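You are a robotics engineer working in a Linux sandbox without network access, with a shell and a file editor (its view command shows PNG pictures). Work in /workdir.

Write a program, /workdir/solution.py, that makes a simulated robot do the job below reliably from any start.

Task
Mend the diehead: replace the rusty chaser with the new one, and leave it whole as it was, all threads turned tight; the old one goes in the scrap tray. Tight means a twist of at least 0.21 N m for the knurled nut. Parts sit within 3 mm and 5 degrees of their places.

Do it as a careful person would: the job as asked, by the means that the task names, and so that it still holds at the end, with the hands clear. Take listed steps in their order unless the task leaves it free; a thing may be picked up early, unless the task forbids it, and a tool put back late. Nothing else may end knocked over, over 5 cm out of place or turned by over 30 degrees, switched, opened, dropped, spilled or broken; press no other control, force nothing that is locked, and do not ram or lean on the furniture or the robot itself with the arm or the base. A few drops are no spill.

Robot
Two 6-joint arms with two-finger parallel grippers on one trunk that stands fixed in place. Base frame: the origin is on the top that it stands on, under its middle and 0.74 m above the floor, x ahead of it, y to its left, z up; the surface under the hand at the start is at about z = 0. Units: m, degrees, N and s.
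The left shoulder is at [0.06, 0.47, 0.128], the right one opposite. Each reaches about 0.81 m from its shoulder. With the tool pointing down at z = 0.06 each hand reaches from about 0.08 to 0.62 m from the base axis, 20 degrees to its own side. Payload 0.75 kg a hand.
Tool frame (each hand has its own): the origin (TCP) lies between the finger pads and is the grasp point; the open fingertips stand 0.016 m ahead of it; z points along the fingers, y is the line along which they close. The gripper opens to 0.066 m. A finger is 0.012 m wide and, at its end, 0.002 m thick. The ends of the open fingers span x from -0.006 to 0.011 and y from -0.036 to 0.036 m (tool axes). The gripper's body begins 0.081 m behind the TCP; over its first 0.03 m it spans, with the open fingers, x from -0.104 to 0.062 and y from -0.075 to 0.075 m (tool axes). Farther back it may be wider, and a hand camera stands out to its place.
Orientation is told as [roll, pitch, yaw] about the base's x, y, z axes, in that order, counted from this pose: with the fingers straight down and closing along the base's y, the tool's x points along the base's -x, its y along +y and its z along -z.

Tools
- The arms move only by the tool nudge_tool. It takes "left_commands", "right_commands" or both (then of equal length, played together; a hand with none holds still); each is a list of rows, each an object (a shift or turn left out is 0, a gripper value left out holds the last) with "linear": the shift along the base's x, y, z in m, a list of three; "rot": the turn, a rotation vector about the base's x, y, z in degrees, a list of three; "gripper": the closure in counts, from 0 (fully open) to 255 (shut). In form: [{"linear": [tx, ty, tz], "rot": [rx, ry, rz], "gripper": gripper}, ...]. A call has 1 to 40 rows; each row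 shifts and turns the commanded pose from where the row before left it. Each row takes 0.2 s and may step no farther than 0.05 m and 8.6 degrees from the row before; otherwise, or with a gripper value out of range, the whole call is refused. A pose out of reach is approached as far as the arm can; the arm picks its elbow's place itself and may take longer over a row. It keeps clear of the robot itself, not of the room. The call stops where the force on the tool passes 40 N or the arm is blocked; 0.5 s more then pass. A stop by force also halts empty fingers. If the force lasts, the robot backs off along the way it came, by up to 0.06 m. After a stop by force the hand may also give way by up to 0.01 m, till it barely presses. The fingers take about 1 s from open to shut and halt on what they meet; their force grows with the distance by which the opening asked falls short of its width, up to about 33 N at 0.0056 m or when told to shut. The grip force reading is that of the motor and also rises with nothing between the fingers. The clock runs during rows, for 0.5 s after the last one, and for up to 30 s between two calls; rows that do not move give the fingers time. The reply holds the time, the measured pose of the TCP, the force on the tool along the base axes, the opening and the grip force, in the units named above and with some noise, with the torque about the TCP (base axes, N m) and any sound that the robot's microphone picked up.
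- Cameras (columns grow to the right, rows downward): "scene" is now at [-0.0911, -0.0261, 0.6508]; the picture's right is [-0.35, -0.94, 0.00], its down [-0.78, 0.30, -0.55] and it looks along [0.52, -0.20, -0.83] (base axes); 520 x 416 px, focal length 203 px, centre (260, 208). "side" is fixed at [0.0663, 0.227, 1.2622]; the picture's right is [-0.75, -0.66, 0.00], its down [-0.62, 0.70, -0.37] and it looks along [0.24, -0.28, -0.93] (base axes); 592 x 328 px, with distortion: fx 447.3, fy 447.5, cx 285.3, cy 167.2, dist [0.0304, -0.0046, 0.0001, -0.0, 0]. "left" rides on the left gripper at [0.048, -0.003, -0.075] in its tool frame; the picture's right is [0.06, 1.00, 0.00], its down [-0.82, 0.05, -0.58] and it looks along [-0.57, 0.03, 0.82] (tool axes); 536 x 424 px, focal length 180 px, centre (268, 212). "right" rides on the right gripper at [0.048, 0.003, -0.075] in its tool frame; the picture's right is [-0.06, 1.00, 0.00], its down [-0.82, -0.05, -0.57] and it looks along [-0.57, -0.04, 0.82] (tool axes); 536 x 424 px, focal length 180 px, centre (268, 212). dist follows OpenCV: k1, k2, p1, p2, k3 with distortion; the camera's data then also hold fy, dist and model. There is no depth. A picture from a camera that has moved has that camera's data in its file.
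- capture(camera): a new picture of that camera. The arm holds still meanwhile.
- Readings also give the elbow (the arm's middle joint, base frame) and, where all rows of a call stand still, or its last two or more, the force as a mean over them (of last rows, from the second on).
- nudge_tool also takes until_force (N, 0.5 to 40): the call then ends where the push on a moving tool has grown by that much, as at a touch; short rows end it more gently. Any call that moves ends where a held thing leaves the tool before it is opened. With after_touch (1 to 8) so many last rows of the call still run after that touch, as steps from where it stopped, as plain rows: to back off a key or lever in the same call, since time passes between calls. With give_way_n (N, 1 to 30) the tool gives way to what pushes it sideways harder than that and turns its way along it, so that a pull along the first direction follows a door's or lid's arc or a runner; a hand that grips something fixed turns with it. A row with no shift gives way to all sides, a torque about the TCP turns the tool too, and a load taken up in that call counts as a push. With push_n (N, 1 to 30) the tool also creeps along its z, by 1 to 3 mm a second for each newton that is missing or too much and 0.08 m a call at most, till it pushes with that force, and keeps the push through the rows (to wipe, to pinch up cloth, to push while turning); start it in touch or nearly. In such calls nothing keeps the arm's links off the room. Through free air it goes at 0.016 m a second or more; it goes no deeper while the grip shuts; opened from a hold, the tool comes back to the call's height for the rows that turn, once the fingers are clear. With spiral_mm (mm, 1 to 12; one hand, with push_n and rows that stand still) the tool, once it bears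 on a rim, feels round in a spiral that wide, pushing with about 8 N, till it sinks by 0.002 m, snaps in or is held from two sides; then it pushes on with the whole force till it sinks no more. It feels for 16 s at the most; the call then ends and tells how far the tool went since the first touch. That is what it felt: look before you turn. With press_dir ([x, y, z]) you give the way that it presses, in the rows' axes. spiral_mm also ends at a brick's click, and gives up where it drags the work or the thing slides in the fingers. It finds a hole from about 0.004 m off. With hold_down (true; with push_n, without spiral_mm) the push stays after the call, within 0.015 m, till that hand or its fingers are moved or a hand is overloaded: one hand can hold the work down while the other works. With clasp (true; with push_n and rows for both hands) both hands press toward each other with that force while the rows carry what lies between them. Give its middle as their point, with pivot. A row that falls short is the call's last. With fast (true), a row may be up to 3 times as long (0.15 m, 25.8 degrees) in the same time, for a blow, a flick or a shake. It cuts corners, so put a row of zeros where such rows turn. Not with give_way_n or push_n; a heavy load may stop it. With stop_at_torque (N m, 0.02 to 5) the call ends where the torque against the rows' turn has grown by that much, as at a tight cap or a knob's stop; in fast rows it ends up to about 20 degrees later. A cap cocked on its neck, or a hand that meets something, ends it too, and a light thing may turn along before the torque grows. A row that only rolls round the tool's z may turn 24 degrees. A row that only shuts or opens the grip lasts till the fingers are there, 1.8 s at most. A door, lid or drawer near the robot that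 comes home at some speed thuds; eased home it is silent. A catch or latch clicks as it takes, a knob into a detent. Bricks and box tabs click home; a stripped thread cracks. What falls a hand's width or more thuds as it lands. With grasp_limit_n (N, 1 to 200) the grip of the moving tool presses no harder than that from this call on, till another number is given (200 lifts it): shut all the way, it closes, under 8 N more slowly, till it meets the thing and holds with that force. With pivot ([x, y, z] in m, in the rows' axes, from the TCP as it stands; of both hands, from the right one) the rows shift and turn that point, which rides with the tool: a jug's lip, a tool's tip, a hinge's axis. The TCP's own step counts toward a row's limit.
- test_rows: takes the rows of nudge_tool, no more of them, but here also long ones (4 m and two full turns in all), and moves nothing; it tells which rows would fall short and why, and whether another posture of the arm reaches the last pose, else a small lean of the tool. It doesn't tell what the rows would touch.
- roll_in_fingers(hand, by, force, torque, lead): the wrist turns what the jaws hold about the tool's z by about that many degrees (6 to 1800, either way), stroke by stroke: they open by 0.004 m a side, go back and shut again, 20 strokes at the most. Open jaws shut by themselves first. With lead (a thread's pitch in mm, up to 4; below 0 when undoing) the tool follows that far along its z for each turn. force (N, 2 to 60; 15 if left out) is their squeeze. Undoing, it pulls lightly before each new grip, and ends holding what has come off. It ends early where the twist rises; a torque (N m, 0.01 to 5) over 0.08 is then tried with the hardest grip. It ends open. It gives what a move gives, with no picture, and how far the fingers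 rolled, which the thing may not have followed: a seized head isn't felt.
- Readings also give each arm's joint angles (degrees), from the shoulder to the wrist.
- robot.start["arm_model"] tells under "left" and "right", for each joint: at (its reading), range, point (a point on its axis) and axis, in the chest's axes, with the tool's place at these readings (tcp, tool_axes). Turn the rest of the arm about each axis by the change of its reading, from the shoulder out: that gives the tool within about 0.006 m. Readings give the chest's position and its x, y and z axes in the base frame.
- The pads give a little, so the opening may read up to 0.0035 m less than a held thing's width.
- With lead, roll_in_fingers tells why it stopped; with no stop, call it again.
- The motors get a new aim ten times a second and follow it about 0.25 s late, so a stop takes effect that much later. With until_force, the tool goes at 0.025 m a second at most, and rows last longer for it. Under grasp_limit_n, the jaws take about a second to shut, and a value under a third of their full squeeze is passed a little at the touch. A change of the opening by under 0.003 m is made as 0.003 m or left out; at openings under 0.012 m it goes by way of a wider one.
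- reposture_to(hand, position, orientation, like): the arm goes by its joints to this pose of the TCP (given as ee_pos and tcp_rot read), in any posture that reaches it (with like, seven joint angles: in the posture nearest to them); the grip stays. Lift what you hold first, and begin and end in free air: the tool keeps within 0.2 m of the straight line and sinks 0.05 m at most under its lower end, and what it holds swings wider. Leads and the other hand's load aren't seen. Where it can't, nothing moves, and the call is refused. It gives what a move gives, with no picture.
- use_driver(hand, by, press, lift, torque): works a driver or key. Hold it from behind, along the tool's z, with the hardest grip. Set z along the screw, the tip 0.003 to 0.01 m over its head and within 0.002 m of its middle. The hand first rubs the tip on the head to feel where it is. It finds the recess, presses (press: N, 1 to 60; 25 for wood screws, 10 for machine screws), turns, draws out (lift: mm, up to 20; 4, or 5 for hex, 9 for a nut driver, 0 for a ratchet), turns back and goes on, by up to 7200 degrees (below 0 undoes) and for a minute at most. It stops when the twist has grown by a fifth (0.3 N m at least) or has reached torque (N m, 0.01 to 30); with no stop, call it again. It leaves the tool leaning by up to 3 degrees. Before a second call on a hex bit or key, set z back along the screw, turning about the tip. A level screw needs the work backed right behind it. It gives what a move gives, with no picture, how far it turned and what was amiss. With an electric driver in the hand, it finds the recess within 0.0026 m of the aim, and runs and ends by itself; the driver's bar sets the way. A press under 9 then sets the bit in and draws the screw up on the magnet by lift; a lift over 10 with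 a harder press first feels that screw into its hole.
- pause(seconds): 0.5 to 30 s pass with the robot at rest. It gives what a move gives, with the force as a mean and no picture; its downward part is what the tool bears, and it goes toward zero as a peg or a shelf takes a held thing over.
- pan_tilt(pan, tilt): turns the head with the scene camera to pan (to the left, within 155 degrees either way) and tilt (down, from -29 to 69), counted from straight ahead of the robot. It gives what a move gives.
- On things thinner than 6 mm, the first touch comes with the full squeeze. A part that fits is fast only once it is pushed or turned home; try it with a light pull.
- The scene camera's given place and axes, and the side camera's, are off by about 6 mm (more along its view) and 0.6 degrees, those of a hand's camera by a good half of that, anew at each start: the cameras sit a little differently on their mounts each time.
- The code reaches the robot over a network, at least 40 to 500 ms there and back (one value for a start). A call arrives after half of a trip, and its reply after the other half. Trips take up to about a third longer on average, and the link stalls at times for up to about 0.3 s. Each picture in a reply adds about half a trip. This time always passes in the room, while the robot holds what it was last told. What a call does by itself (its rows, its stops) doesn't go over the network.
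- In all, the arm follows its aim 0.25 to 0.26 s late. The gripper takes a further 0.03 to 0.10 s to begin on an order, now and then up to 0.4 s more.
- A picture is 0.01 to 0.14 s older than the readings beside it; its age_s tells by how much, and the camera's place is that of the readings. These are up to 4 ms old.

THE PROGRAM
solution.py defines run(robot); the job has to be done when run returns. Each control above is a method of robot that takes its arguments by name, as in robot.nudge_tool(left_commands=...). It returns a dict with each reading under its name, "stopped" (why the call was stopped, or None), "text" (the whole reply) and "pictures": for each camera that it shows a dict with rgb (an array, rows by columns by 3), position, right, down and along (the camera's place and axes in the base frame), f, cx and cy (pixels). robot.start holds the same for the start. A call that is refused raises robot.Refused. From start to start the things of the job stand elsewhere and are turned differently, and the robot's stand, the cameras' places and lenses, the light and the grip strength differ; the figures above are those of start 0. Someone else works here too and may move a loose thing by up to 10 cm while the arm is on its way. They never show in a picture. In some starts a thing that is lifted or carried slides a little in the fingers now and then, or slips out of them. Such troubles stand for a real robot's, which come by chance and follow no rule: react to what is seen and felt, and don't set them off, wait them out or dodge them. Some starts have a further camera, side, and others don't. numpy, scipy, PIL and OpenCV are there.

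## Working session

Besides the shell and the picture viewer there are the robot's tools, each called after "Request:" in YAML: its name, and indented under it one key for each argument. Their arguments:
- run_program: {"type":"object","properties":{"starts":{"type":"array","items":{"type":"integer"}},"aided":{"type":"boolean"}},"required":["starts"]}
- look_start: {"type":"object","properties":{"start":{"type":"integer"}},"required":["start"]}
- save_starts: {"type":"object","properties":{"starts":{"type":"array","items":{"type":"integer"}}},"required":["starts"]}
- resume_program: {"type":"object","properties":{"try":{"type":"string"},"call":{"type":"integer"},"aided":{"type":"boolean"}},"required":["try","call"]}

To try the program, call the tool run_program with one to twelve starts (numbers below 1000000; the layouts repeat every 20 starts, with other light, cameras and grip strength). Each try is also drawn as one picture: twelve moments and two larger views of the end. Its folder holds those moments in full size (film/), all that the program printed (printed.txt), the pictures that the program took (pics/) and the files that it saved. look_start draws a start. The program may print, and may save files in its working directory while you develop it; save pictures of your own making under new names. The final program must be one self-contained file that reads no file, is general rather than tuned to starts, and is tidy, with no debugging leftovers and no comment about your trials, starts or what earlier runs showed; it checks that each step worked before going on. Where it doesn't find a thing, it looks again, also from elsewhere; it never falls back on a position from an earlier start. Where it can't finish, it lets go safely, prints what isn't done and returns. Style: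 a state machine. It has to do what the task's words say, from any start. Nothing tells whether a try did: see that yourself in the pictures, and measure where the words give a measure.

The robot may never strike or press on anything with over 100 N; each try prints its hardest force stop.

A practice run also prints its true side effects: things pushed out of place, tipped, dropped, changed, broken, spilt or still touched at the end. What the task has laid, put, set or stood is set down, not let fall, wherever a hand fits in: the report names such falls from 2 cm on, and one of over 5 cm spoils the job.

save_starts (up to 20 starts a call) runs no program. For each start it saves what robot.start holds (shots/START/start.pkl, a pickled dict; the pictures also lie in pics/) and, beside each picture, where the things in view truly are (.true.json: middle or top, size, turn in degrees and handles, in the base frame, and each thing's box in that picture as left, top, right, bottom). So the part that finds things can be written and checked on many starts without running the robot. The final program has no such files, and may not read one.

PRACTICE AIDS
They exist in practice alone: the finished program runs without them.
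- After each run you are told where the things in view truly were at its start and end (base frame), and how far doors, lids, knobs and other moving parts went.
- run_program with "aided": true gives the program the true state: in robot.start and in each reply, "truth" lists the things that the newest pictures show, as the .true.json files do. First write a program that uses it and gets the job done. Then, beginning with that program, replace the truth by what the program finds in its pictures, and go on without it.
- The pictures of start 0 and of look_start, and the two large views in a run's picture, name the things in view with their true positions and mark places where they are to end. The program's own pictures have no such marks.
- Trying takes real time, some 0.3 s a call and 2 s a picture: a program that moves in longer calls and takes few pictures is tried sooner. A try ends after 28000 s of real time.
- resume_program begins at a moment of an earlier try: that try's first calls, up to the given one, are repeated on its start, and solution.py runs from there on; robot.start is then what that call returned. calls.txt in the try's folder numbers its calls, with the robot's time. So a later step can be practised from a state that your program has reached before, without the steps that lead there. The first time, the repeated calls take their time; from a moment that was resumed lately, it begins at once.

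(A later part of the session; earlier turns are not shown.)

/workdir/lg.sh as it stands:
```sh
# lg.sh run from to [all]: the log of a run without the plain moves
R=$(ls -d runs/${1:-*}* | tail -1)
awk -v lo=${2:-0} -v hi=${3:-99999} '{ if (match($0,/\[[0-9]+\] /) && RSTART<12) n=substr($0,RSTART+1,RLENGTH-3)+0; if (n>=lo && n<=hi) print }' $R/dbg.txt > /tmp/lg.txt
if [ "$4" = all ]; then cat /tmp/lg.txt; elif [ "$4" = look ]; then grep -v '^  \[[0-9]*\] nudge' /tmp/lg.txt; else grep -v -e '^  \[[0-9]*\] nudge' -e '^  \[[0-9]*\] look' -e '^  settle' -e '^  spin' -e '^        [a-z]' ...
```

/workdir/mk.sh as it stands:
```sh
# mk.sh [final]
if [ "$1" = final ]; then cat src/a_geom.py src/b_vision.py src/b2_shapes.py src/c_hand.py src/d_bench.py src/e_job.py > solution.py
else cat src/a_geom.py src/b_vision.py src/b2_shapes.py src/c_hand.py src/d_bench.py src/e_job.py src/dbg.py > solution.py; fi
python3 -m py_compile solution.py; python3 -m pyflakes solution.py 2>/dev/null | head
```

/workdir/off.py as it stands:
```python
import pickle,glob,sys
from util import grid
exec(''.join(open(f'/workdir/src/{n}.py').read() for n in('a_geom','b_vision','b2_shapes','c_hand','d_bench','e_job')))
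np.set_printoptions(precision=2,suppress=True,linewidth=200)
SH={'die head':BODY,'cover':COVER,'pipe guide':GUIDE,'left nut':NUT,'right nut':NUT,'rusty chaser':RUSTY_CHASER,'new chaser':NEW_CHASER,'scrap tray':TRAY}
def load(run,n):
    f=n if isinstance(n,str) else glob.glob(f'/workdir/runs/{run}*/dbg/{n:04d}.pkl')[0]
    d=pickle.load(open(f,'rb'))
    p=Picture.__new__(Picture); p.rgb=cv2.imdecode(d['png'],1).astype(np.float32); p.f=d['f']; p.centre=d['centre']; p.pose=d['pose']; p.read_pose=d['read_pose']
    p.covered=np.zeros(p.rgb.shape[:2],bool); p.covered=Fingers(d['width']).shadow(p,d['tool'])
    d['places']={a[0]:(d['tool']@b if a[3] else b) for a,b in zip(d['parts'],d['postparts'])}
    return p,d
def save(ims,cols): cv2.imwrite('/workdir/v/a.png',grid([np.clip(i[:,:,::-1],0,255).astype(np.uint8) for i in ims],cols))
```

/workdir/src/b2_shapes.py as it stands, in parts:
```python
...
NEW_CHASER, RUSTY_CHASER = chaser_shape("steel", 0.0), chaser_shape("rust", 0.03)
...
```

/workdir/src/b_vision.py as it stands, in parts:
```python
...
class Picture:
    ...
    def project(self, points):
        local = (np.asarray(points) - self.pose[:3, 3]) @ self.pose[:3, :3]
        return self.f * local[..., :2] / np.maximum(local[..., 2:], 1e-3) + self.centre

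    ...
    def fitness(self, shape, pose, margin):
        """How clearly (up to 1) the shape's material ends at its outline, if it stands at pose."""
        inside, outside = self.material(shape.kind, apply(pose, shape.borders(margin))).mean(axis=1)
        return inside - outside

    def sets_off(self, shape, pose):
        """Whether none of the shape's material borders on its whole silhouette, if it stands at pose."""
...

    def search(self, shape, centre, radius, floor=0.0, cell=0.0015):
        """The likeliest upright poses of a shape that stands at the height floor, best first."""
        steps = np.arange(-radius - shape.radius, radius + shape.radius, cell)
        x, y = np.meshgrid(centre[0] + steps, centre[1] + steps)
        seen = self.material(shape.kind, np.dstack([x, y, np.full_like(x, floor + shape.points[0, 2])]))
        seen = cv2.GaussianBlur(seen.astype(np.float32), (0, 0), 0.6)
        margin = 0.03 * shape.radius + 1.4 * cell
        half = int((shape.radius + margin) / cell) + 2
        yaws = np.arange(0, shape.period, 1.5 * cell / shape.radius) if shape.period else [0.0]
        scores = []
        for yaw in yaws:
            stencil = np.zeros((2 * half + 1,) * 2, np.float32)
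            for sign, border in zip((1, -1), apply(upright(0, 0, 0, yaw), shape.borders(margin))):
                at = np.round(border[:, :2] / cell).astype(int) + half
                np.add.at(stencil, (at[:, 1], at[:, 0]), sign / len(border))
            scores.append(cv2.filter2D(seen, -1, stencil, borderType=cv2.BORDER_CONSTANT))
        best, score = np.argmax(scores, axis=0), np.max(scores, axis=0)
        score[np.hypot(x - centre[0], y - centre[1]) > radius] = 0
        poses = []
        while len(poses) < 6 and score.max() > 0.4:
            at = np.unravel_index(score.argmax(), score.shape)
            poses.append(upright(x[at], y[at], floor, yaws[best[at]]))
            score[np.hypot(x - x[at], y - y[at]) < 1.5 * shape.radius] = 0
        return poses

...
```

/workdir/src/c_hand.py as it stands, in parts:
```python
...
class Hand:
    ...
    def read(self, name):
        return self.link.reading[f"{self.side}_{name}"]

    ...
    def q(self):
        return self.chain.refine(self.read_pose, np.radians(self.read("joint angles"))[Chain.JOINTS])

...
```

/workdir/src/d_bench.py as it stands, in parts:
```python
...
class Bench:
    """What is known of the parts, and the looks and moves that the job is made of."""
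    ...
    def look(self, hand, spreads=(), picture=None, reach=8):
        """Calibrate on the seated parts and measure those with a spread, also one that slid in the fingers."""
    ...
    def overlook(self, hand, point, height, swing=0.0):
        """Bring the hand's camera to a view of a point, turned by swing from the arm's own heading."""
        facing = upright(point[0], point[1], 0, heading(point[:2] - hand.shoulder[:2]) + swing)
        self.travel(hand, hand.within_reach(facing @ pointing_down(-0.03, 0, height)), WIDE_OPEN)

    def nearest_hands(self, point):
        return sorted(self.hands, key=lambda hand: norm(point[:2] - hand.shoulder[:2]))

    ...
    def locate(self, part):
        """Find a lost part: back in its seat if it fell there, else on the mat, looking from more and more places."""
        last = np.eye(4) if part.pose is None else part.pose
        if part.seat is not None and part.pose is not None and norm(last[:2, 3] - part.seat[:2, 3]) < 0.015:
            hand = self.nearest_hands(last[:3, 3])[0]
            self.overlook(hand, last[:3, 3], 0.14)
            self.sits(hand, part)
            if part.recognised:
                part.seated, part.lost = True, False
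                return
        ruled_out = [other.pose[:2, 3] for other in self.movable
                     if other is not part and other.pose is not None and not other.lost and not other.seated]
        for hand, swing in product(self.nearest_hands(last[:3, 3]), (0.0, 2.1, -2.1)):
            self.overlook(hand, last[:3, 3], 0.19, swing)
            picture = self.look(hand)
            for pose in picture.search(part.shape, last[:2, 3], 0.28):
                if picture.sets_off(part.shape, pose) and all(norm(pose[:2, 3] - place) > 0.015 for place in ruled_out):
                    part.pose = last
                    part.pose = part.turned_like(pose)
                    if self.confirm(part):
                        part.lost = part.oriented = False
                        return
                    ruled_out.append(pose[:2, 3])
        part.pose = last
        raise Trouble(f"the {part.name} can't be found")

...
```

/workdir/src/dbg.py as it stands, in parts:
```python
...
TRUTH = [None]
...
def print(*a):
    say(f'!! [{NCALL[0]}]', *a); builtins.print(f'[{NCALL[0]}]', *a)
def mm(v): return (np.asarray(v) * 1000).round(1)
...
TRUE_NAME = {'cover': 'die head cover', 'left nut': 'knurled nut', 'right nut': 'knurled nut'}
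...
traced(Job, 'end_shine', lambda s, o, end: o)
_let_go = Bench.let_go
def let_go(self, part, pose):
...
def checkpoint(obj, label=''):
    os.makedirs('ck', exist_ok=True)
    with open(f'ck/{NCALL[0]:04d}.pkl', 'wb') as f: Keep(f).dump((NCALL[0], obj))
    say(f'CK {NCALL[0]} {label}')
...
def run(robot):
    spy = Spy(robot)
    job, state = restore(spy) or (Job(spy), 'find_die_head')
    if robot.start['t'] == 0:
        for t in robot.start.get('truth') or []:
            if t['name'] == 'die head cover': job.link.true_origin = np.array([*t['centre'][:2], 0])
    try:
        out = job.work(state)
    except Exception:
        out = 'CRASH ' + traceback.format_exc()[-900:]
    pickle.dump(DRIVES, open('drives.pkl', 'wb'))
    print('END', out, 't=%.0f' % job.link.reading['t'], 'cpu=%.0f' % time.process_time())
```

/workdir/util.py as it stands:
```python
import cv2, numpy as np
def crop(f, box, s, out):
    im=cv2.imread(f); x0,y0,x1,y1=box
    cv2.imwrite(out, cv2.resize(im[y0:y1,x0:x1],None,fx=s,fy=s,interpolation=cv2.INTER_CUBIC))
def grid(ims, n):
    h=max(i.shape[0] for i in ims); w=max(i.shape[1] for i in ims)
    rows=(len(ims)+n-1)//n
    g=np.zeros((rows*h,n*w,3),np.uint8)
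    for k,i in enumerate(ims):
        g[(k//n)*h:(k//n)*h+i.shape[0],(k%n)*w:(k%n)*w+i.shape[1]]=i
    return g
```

```bash
cd /workdir && W=170 sh lg.sh 023_start7 20 56 look | head -60; cat > t7.py <<'E'
from off import *
for f in sorted(glob.glob('runs/023_start7/dbg/*.pkl'))[:24]:
    p,d=load('023_start7',f)
    ps=p.search(NEW_CHASER,(0,0),0.28)
    print(f[-8:-4],d['side'],(d['tool'][:3,3]*1000).round(),[( (q[:2,3]*1000).round().tolist(),round(float(p.fitness(NEW_CHASER,q,0.003)),2),bool(p.sets_off(NEW_CHASER,q))) for q in ps])
E
python3 t7.py
```

```text
  [21] look r [-18. -37. 164.] d [-0.1 -0.1 -0.2] [ 0.1 -0.   0. ] diehe:60/78 cover:80/87 pipeg:84/86 leftn:40/40 right:40/40
  [24] look l [-15.  27. 189.] d [ 0.   0.1 -0. ] [0. 0. 0.] diehe:69/94 cover:82/86 pipeg:84/86 leftn:40/40 right:40/40
  [26] look l [-10. -17. 191.] d [ 0.4 -0.4 -0.1] [-0. -0. -0.] diehe:67/102 cover:82/87 pipeg:83/86 leftn:40/40 right:40/40
  [28] look l [-84.  48. 148.] d [-0.5 -1.1  0.5] [-0.1  0.1 -0.1] diehe:50/66 cover:56/59 pipeg:39/45 leftn:40/40 right:0/0 newch:33/100
        new chaser [-58.6  64.3   0. ]  yaw 51.3 | err [ 45. -46.   0.] Tyaw -32.0 Ttilt 0
  [30] look l [-37.  82. 154.] d [ 0.2 -0.3  0.6] [0.1 0.  0.1] diehe:55/87 cover:77/77 pipeg:12/12 leftn:26/26 right:0/0 newch:32/100
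        new chaser [-43.4  66.    0. ]  yaw 12.1 | err [ 61. -44.   0.] Tyaw -32.0 Ttilt 0
  [30] look l [-37.  82. 154.] d [ 0.2 -0.3  0.6] [0.1 0.  0.1] diehe:55/87 cover:77/77 pipeg:12/12 leftn:26/26 right:0/0 newch:27/100
        new chaser [-59.2  55.3   0. ]  yaw 55.9 | err [ 45. -55.   0.] Tyaw -32.0 Ttilt 0
  [32] look l [-68.  80. 148.] d [-0.1 -0.8  0.4] [-0.   0.1 -0. ] diehe:53/60 cover:75/95 pipeg:70/80 leftn:40/40 right:40/40 newch:29/100
        new chaser [-57.6  53.8   0. ]  yaw 113.0 | err [ 46. -56.   0.] Tyaw -32.0 Ttilt 0
  [32] look l [-68.  80. 148.] d [-0.1 -0.8  0.4] [-0.   0.1 -0. ] diehe:45/52 cover:75/95 pipeg:70/80 leftn:40/40 right:40/40 newch:32/100
        new chaser [-67.7  55.    0. ]  yaw 55.1 | err [ 36. -55.   0.] Tyaw -32.0 Ttilt 0
  * [32] confirm new chaser False [-53.   56.5]
  [34] look l [ 28.   4. 192.] d [0.4 0.8 0.2] [ 0.1 -0.   0. ] diehe:55/79 cover:76/78 pipeg:86/86 leftn:34/34 right:29/29
  [37] look r [-14. -45. 192.] d [0.1 0.4 0.2] [ 0.1 -0.   0. ] diehe:64/88 cover:89/89 pipeg:84/85 leftn:40/40 right:40/40
  [39] look r [ 20. -69. 184.] d [-0.2 -0.1  0.3] [ 0.1 -0.1 -0.1] diehe:59/78 cover:65/71 pipeg:65/67 leftn:33/33 right:40/40
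  [41] look r [-16. -51. 194.] d [-0.4  0.4  0.1] [0. 0. 0.] diehe:53/74 cover:77/79 pipeg:84/86 leftn:27/27 right:40/40
  [43] look r [ -10. -297.  150.] d [-1.4 -0.2  1.2] [ 0.  -0.1  0.1] diehe:66/75 cover:82/88 pipeg:41/59 leftn:35/40 right:40/40 newch:42/100
        new chaser [ -15.8 -290.1    0. ]  yaw -133.4 | err [  88. -400.    0.] Tyaw -32.0 Ttilt 0
  [43] look r [ -10. -297.  150.] d [-1.5 -0.2  1.1] [ 0.  -0.1  0. ] diehe:65/74 cover:82/88 pipeg:41/59 leftn:35/40 right:40/40 newch:19/100
        new chaser [ -16.3 -272.9    0. ]  yaw -88.1 | err [  88. -383.    0.] Tyaw -32.0 Ttilt 0
  [45] look r [ -51. -259.  150.] d [-1.   0.2 -0.2] [-0.   0.1 -0.1] diehe:34/36 cover:0/0 pipeg:0/0 leftn:0/0 right:0/0 newch:48/100
        new chaser [ -11.9 -282.2    0. ]  yaw -45.4 | err [  92. -392.    0.] Tyaw -32.0 Ttilt 0
  [47] look r [ -35. -298.  150.] d [-0.1 -0.1  0.1] [ 0. -0. -0.] diehe:17/20 cover:0/0 pipeg:0/0 leftn:0/0 right:0/0 newch:42/100
        new chaser [  -8.6 -301.4    0. ]  yaw -132.7 | err [  95. -411.    0.] Tyaw -32.0 Ttilt 0
  [47] look r [ -35. -298.  150.] d [0.  0.1 0.1] [ 0.  0. -0.] diehe:17/20 cover:0/0 pipeg:0/0 leftn:0/0 right:0/0 newch:43/100
        new chaser [ -10.7 -288.7    0. ]  yaw -46.4 | err [  93. -399.    0.] Tyaw -32.0 Ttilt 0
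  * [47] confirm new chaser False [ -11.9 -282.2]
  [49] look r [-41. -85. 149.] d [ 0.  -0.2  0.1] [-0.1  0.1 -0.1] diehe:54/87 cover:78/78 pipeg:9/10 leftn:0/0 right:23/23 newch:33/100
        new chaser [-59.2 -72.3   0. ]  yaw 59.6 | err [  45. -182.    0.] Tyaw -32.0 Ttilt 0
  [49] look r [-41. -85. 149.] d [ 0.  -0.2  0.1] [-0.1  0.2 -0.1] diehe:54/87 cover:78/78 pipeg:9/10 leftn:0/0 right:23/23 newch:31/100
        new chaser [-60.3 -71.3   0. ]  yaw 52.1 | err [  44. -181.    0.] Tyaw -32.0 Ttilt 0
  [51] look r [-94. -60. 149.] d [-0.2  0.  -0.4] [ 0.   0.1 -0. ] diehe:48/63 cover:32/39 pipeg:47/49 leftn:0/0 right:40/40 newch:41/100
        new chaser [-69.8 -48.2   0. ]  yaw 114.6 | err [  34. -158.    0.] Tyaw -32.0 Ttilt 0
  [51] look r [-94. -60. 149.] d [-0.2  0.  -0.4] [ 0.   0.1 -0. ] diehe:48/65 cover:31/39 pipeg:47/49 leftn:0/0 right:40/40 newch:31/100
        new chaser [-71.5 -66.3   0. ]  yaw 54.6 | err [  32. -176.    0.] Tyaw -32.0 Ttilt 0
  [53] look r [-73. -88. 148.] d [-0.2 -0.4 -0.2] [ 0.   0.1 -0. ] diehe:44/51 cover:71/84 pipeg:75/79 leftn:35/40 right:38/40 newch:32/100
        new chaser [-66.6 -55.6   0. ]  yaw 115.8 | err [  37. -166.    0.] Tyaw -32.0 Ttilt 0
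  [53] look r [-73. -88. 148.] d [-0.2 -0.4 -0.2] [ 0.   0.1 -0. ] diehe:51/58 cover:71/84 pipeg:75/79 leftn:35/40 right:39/40 newch:29/100
        new chaser [-57.3 -55.6   0. ]  yaw 56.2 | err [  47. -166.    0.] Tyaw -32.0 Ttilt 0
  * [53] confirm new chaser False [-62. -62.]
!! [53] remove_guide: the new chaser can't be found
  [56] look l [-16.  25. 190.] d [-0.3 -0.1 -0. ] [-0.1  0.  -0. ] diehe:68/95 cover:82/85 pipeg:83/86 leftn:40/40 right:40/40
0006 left [-19.  24. 198.] [([60.0, 178.0], 0.71, False), ([-18.0, -267.0], 0.61, True), ([27.0, 184.0], 0.56, False), ([226.0, -99.0], 0.5, False), ([115.0, 177.0], 0.49, False), ([16.0, -83.0], 0.53, False)]
0008 left [-20. -19. 172.] [([-102.0, 109.0], 0.99, True), ([57.0, 169.0], 0.79, False), ([-78.0, 180.0], 0.66, False), ([-128.0, 178.0], 0.64, True), ([37.0, -57.0], 0.55, False), ([178.0, -158.0], 0.57, True)]
0010 left [ 21.  18. 147.] [([-102.0, 111.0], 0.88, True), ([187.0, -159.0], 0.54, False), ([187.0, -126.0], 0.53, False), ([-57.0, 232.0], 0.5, False), ([18.0, 181.0], 0.5, False), ([-35.0, 60.0], 0.56, False)]
0012 left [-16.  23. 169.] [([60.0, 177.0], 0.7, False), ([27.0, 184.0], 0.56, False), ([21.0, -90.0], 0.57, False), ([114.0, 175.0], 0.5, False), ([114.0, 229.0], 0.52, False), ([12.0, 31.0], 0.52, False)]
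0015 right [-18. -45. 197.] [([60.0, 168.0], 0.61, False), ([-30.0, 177.0], 0.5, False), ([54.0, 243.0], 0.54, False), ([7.0, -24.0], 0.52, False), ([19.0, 93.0], 0.51, False), ([181.0, -129.0], 0.52, False)]
0017 right [ 21. -58. 170.] [([-102.0, 109.0], 0.98, True), ([67.0, 165.0], 0.8, False), ([-83.0, -266.0], 0.61, False), ([133.0, 175.0], 0.5, False), ([-42.0, -38.0], 0.49, False), ([54.0, 54.0], 0.52, True)]
0019 right [-23. -22. 150.] [([55.0, 171.0], 0.69, False), ([121.0, 180.0], 0.63, False), ([22.0, 181.0], 0.53, False), ([-93.0, -263.0], 0.57, False), ([40.0, -62.0], 0.47, False), ([30.0, 60.0], 0.51, False)]
0021 right [-18. -37. 164.] [([211.0, -90.0], 0.7, False), ([60.0, 166.0], 0.63, False), ([55.0, 241.0], 0.57, False), ([-27.0, 175.0], 0.5, False), ([21.0, 100.0], 0.55, False), ([10.0, -24.0], 0.5, False)]
0024 left [-15.  27. 189.] [([58.0, 178.0], 0.71, False), ([114.0, 252.0], 0.59, False), ([12.0, 177.0], 0.48, False), ([115.0, 177.0], 0.5, False), ([90.0, 214.0], 0.49, False), ([12.0, -99.0], 0.54, False)]
0026 left [-10. -17. 191.] [([63.0, 169.0], 0.66, False), ([-44.0, 178.0], 0.51, False), ([-53.0, 57.0], 0.51, True), ([18.0, -48.0], 0.54, False), ([10.0, 82.0], 0.52, False), ([127.0, 180.0], 0.5, False)]
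0028 left [-84.  48. 148.] [([-104.0, 111.0], 1.0, True), ([-131.0, 184.0], 0.83, True), ([43.0, 174.0], 0.74, False), ([241.0, -51.0], 0.69, False), ([-131.0, 229.0], 0.72, False), ([-104.0, 216.0], 0.66, True)]
0030 left [-37.  82. 154.] [([-104.0, 109.0], 1.0, True), ([15.0, 4.0], 0.62, False), ([-11.0, 180.0], 0.5, False), ([181.0, -129.0], 0.48, False), ([-65.0, 213.0], 0.49, False), ([-62.0, 181.0], 0.49, False)]
0032 left [-68.  81. 148.] [([-104.0, 111.0], 1.0, True), ([54.0, 181.0], 0.71, False), ([129.0, 249.0], 0.67, False), ([181.0, 175.0], 0.58, False), ([22.0, 265.0], 0.53, False), ([109.0, 180.0], 0.5, False)]
0034 left [ 28.   4. 192.] [([69.0, 174.0], 0.7, False), ([84.0, 249.0], 0.59, False), ([97.0, 174.0], 0.56, False), ([-41.0, -57.0], 0.55, False), ([69.0, -269.0], 0.56, False), ([-66.0, 183.0], 0.51, False)]
0037 right [-14. -45. 192.] [([61.0, 168.0], 0.65, False), ([235.0, -92.0], 0.65, False), ([55.0, 244.0], 0.57, False), ([181.0, -174.0], 0.57, False), ([181.0, -131.0], 0.6, False), ([-23.0, 177.0], 0.5, False)]
0039 right [ 20. -69. 184.] [([69.0, 168.0], 0.69, False), ([100.0, 171.0], 0.61, False), ([-42.0, 100.0], 0.52, False), ([52.0, -273.0], 0.54, False), ([-41.0, -53.0], 0.52, False), ([-50.0, 166.0], 0.5, False)]
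0041 right [-16. -51. 194.] [([12.0, 73.0], 0.5, False), ([181.0, -161.0], 0.55, True), ([9.0, -71.0], 0.54, False), ([-21.0, -270.0], 0.51, True), ([-62.0, -62.0], 0.46, True), ([58.0, -269.0], 0.47, False)]
0043 right [ -10. -297.  150.] [([40.0, 163.0], 0.72, False), ([63.0, 141.0], 0.59, False), ([184.0, -161.0], 0.53, True), ([-116.0, 124.0], 0.57, True), ([93.0, 148.0], 0.49, False), ([-113.0, 214.0], 0.5, False)]
0045 right [ -51. -259.  150.] [([40.0, -80.0], 0.43, True)]
0047 right [ -35. -298.  150.] [([268.0, 78.0], 0.62, False)]
0049 right [-41. -85. 149.] [([-104.0, 111.0], 0.95, True), ([-75.0, 201.0], 0.73, False), ([117.0, 159.0], 0.67, False), ([-74.0, 169.0], 0.57, False), ([-120.0, 168.0], 0.58, False), ([15.0, 12.0], 0.52, False)]
0051 right [-94. -60. 149.] [([-105.0, 111.0], 0.99, True), ([9.0, 177.0], 0.55, False), ([-90.0, -264.0], 0.54, False), ([-74.0, 165.0], 0.5, False), ([3.0, 216.0], 0.49, False), ([88.0, -26.0], 0.5, False)]
0053 right [-73. -89. 148.] [([-81.0, 169.0], 0.5, False), ([177.0, -209.0], 0.5, False), ([175.0, -149.0], 0.47, False), ([78.0, 21.0], 0.52, False), ([63.0, 144.0], 0.49, False), ([64.0, 226.0], 0.5, False)]
0056 left [-17.  25. 190.] [([60.0, 178.0], 0.71, False), ([115.0, 177.0], 0.5, False), ([7.0, 178.0], 0.49, False), ([18.0, -84.0], 0.55, False), ([126.0, 235.0], 0.49, False), ([90.0, 214.0], 0.49, False)]
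```

```bash
cd /workdir && cat > t7.py <<'E'
from off import *
ims=[]
for n in (24,26,34,8,37,39):
    p,d=load('023_start7',n)
    im=p.rgb.copy(); im[p.covered]=im[p.covered]*0.6+np.array([80,0,0])
    u=p.project(np.array([-0.104,0.110,0.03])); cv2.circle(im,tuple(int(a) for a in u),14,(255,0,255),1)
    ims.append(im)
save(ims,3)
E
python3 t7.py
```

```text
(no output)
```

View /workdir/v/a.png

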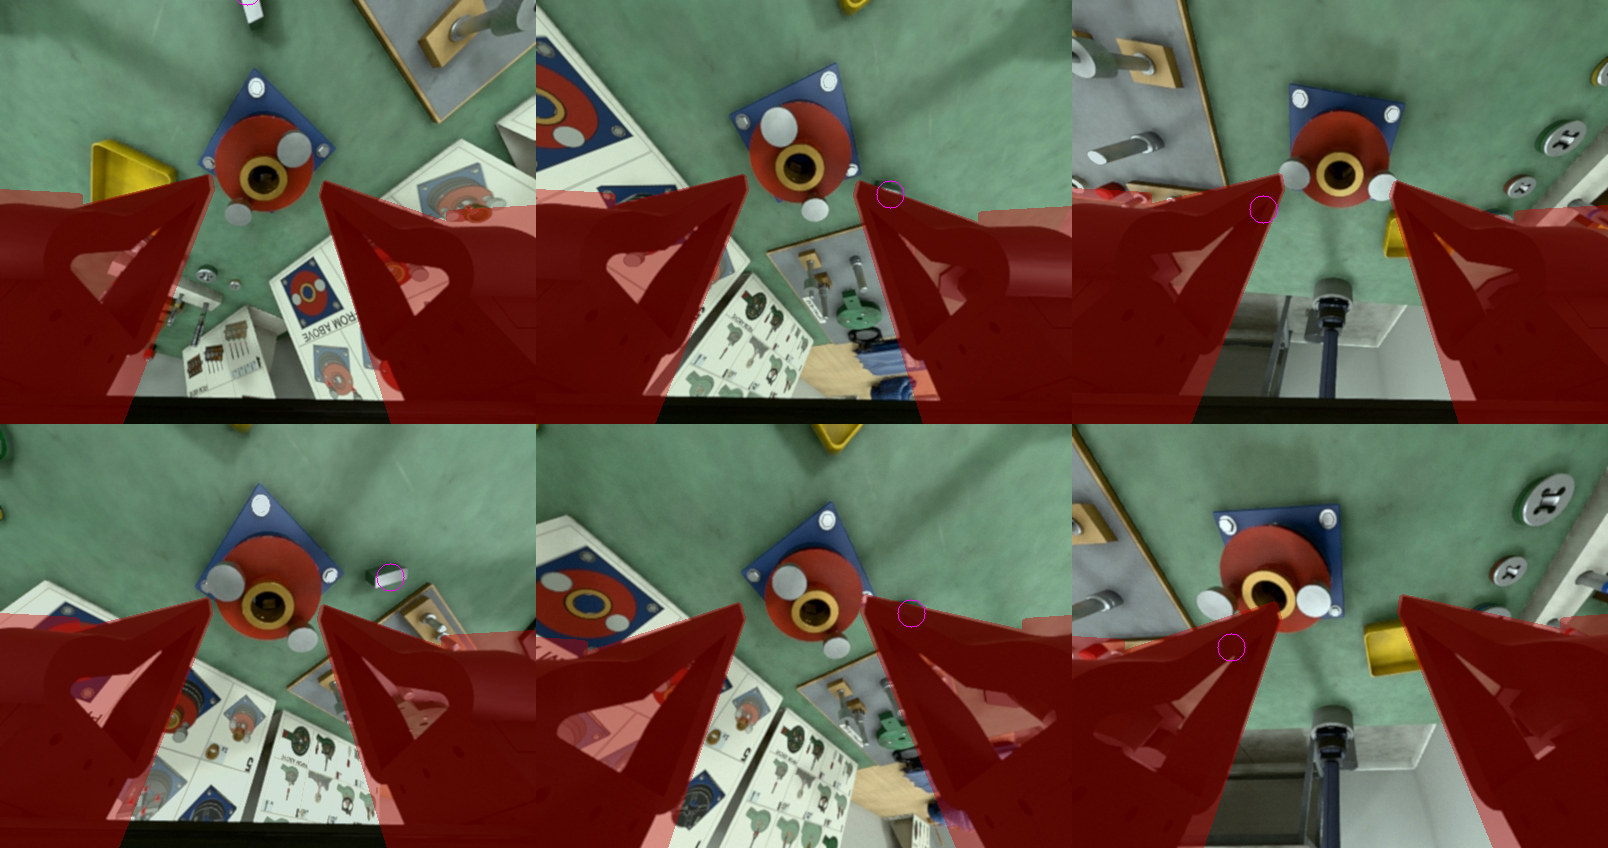

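```bash
cd /workdir && cat > t7.py <<'E'
from off import *
ims=[]
for n in (135,144,146,149,151,153):
    p,d=load('023_start17',n)
    u=p.project(np.array([0,0,0.08])).astype(int)
    im=cv2.getRectSubPix(p.rgb,(200,160),(float(u[0]),float(u[1])))
    ims.append(cv2.resize(im,None,fx=2.5,fy=2.5,interpolation=cv2.INTER_CUBIC))
save(ims,3)
print([t for t in d['truth'] if 'nut' in t['name']])
E
python3 t7.py; grep -l "left the tool" runs/*/dbg.txt runs/*/printed.txt 2>/dev/null; ls -la --time-style=full-iso runs/023_start0 | head -20
```

```text
[{'name': 'knurled nut', 'centre': [0.355, -0.013, 0.07], 'size': [0.029, 0.029, 0.04], 'yaw': -27.0, 'tilt': 145, 'foot_top_z': [0.043, 0.097]}, {'name': 'knurled nut', 'centre': [0.357, -0.062, 0.086], 'size': [0.029, 0.029, 0.04], 'yaw': -90.0, 'tilt': 0, 'foot_top_z': [0.066, 0.106]}]
runs/022_start0/dbg.txt
runs/023_start17/dbg.txt
runs/022_start0/printed.txt
runs/023_start17/printed.txt
total 1852
drwxr-xr-x  6 agent agent    4096 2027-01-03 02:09:20.350527868 +0000 .
drwxr-xr-x 33 agent agent    4096 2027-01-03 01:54:27.394490204 +0000 ..
-rw-r--r--  1 agent agent   13760 1970-01-01 00:00:00.000000000 +0000 calls.txt
drwxr-xr-x  2 agent agent    4096 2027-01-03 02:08:53.998526756 +0000 ck
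drwxr-xr-x  2 agent agent    4096 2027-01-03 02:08:53.994526756 +0000 dbg
-rw-r--r--  1 agent agent   98114 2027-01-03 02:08:56.174526848 +0000 dbg.txt
-rw-r--r--  1 agent agent  351664 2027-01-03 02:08:56.170526848 +0000 drives.pkl
drwxr-xr-x  2 agent agent    4096 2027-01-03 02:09:20.290527865 +0000 film
-rw-r--r--  1 agent agent 1310763 1970-01-01 00:00:00.000000000 +0000 film.png
drwxr-xr-x  2 agent agent   12288 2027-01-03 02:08:53.866858688 +0000 pics
-rw-r--r--  1 agent agent      33 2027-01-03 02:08:56.174526848 +0000 printed.txt
-rw-r--r--  1 agent agent   73493 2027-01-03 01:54:27.129104330 +0000 solution.py
```

View /workdir/v/a.png

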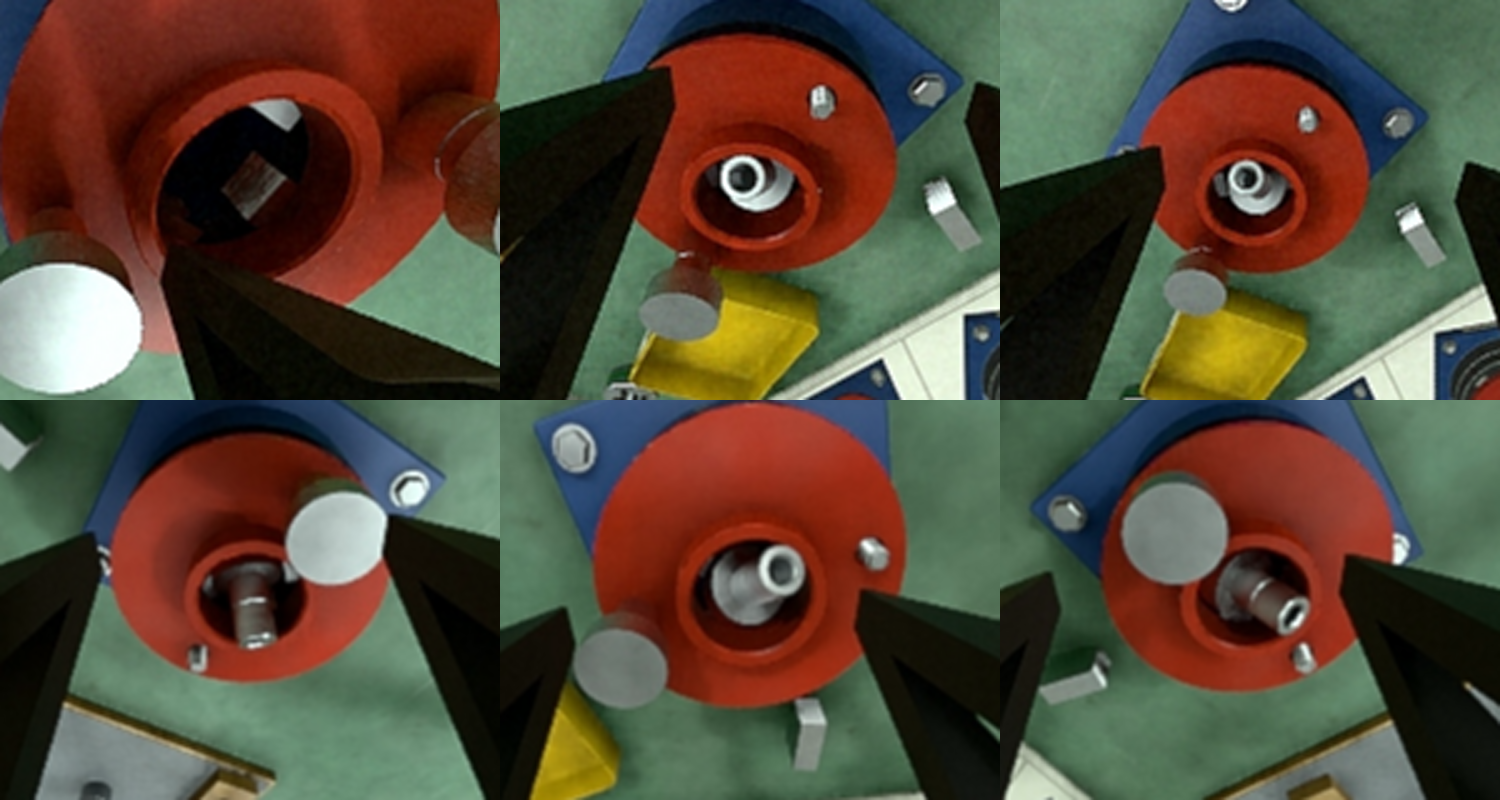

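```bash
cd /workdir && python3 - <<'E'
import re
s=open('src/b_vision.py').read()
s=s.replace("def search(self, shape, centre, radius, floor=0.0, cell=0.0015):","def search(self, shape, centre, radius, floor=0.0, cell=0.0015, least=0.4):")
s=s.replace("score.max() > 0.4:","score.max() > least:")
open('src/b_vision.py','w').write(s)
s=open('src/d_bench.py').read()
s=s.replace("""        for hand, swing in product(self.nearest_hands(last[:3, 3]), (0.0, 2.1, -2.1)):
            self.overlook(hand, last[:3, 3], 0.19, swing)
            picture = self.look(hand)
            for pose in picture.search(part.shape, last[:2, 3], 0.28):
""","""        for least, hand, swing in product((0.7, 0.45), self.nearest_hands(last[:3, 3]), (0.0, 1.2, 2.4, -1.2, -2.4)):
            self.overlook(hand, last[:3, 3], 0.19, swing)
            picture = self.look(hand)
            for pose in picture.search(part.shape, last[:2, 3], 0.28, least=least):
""")
open('src/d_bench.py','w').write(s)
s=open('src/dbg.py').read()
s=s.replace("_let_go = Bench.let_go","""class Quit(Exception): pass
_locate = Bench.locate
def locate(self, part):
    if part.pose is not None and part is not self.tray:
        checkpoint((self, 'AFTER'), 'lost ' + part.name)
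        hand = self.nearest_hands(part.pose[:3, 3])[0]
        self.overlook(hand, part.pose[:3, 3], 0.17, 0.0); self.look(hand)
        ts = [t for t in TRUTH[0] or [] if t['name'] == TRUE_NAME.get(part.name, part.name)]
        print('LOST', part.name, 'last', mm(part.pose[:2, 3]).round(0), [(mm(np.array(t['centre']) - self.link.true_origin).round(0).tolist(), t['yaw'], t['tilt']) for t in ts])
        if any(t['tilt'] > 20 for t in ts):
            for swing in (1.2, 2.4, -1.2, -2.4):
                self.overlook(hand, part.pose[:3, 3], 0.16, swing); self.look(hand)
            raise Quit('toppled')
    _locate(self, part)
Bench.locate = locate
_let_go = Bench.let_go""")
s=s.replace("    except Exception:\n        out = 'CRASH","    except Quit as e:\n        out = str(e)\n    except Exception:\n        out = 'CRASH")
open('src/dbg.py','w').write(s)
E
sh mk.sh
```

```text
(no output)
```

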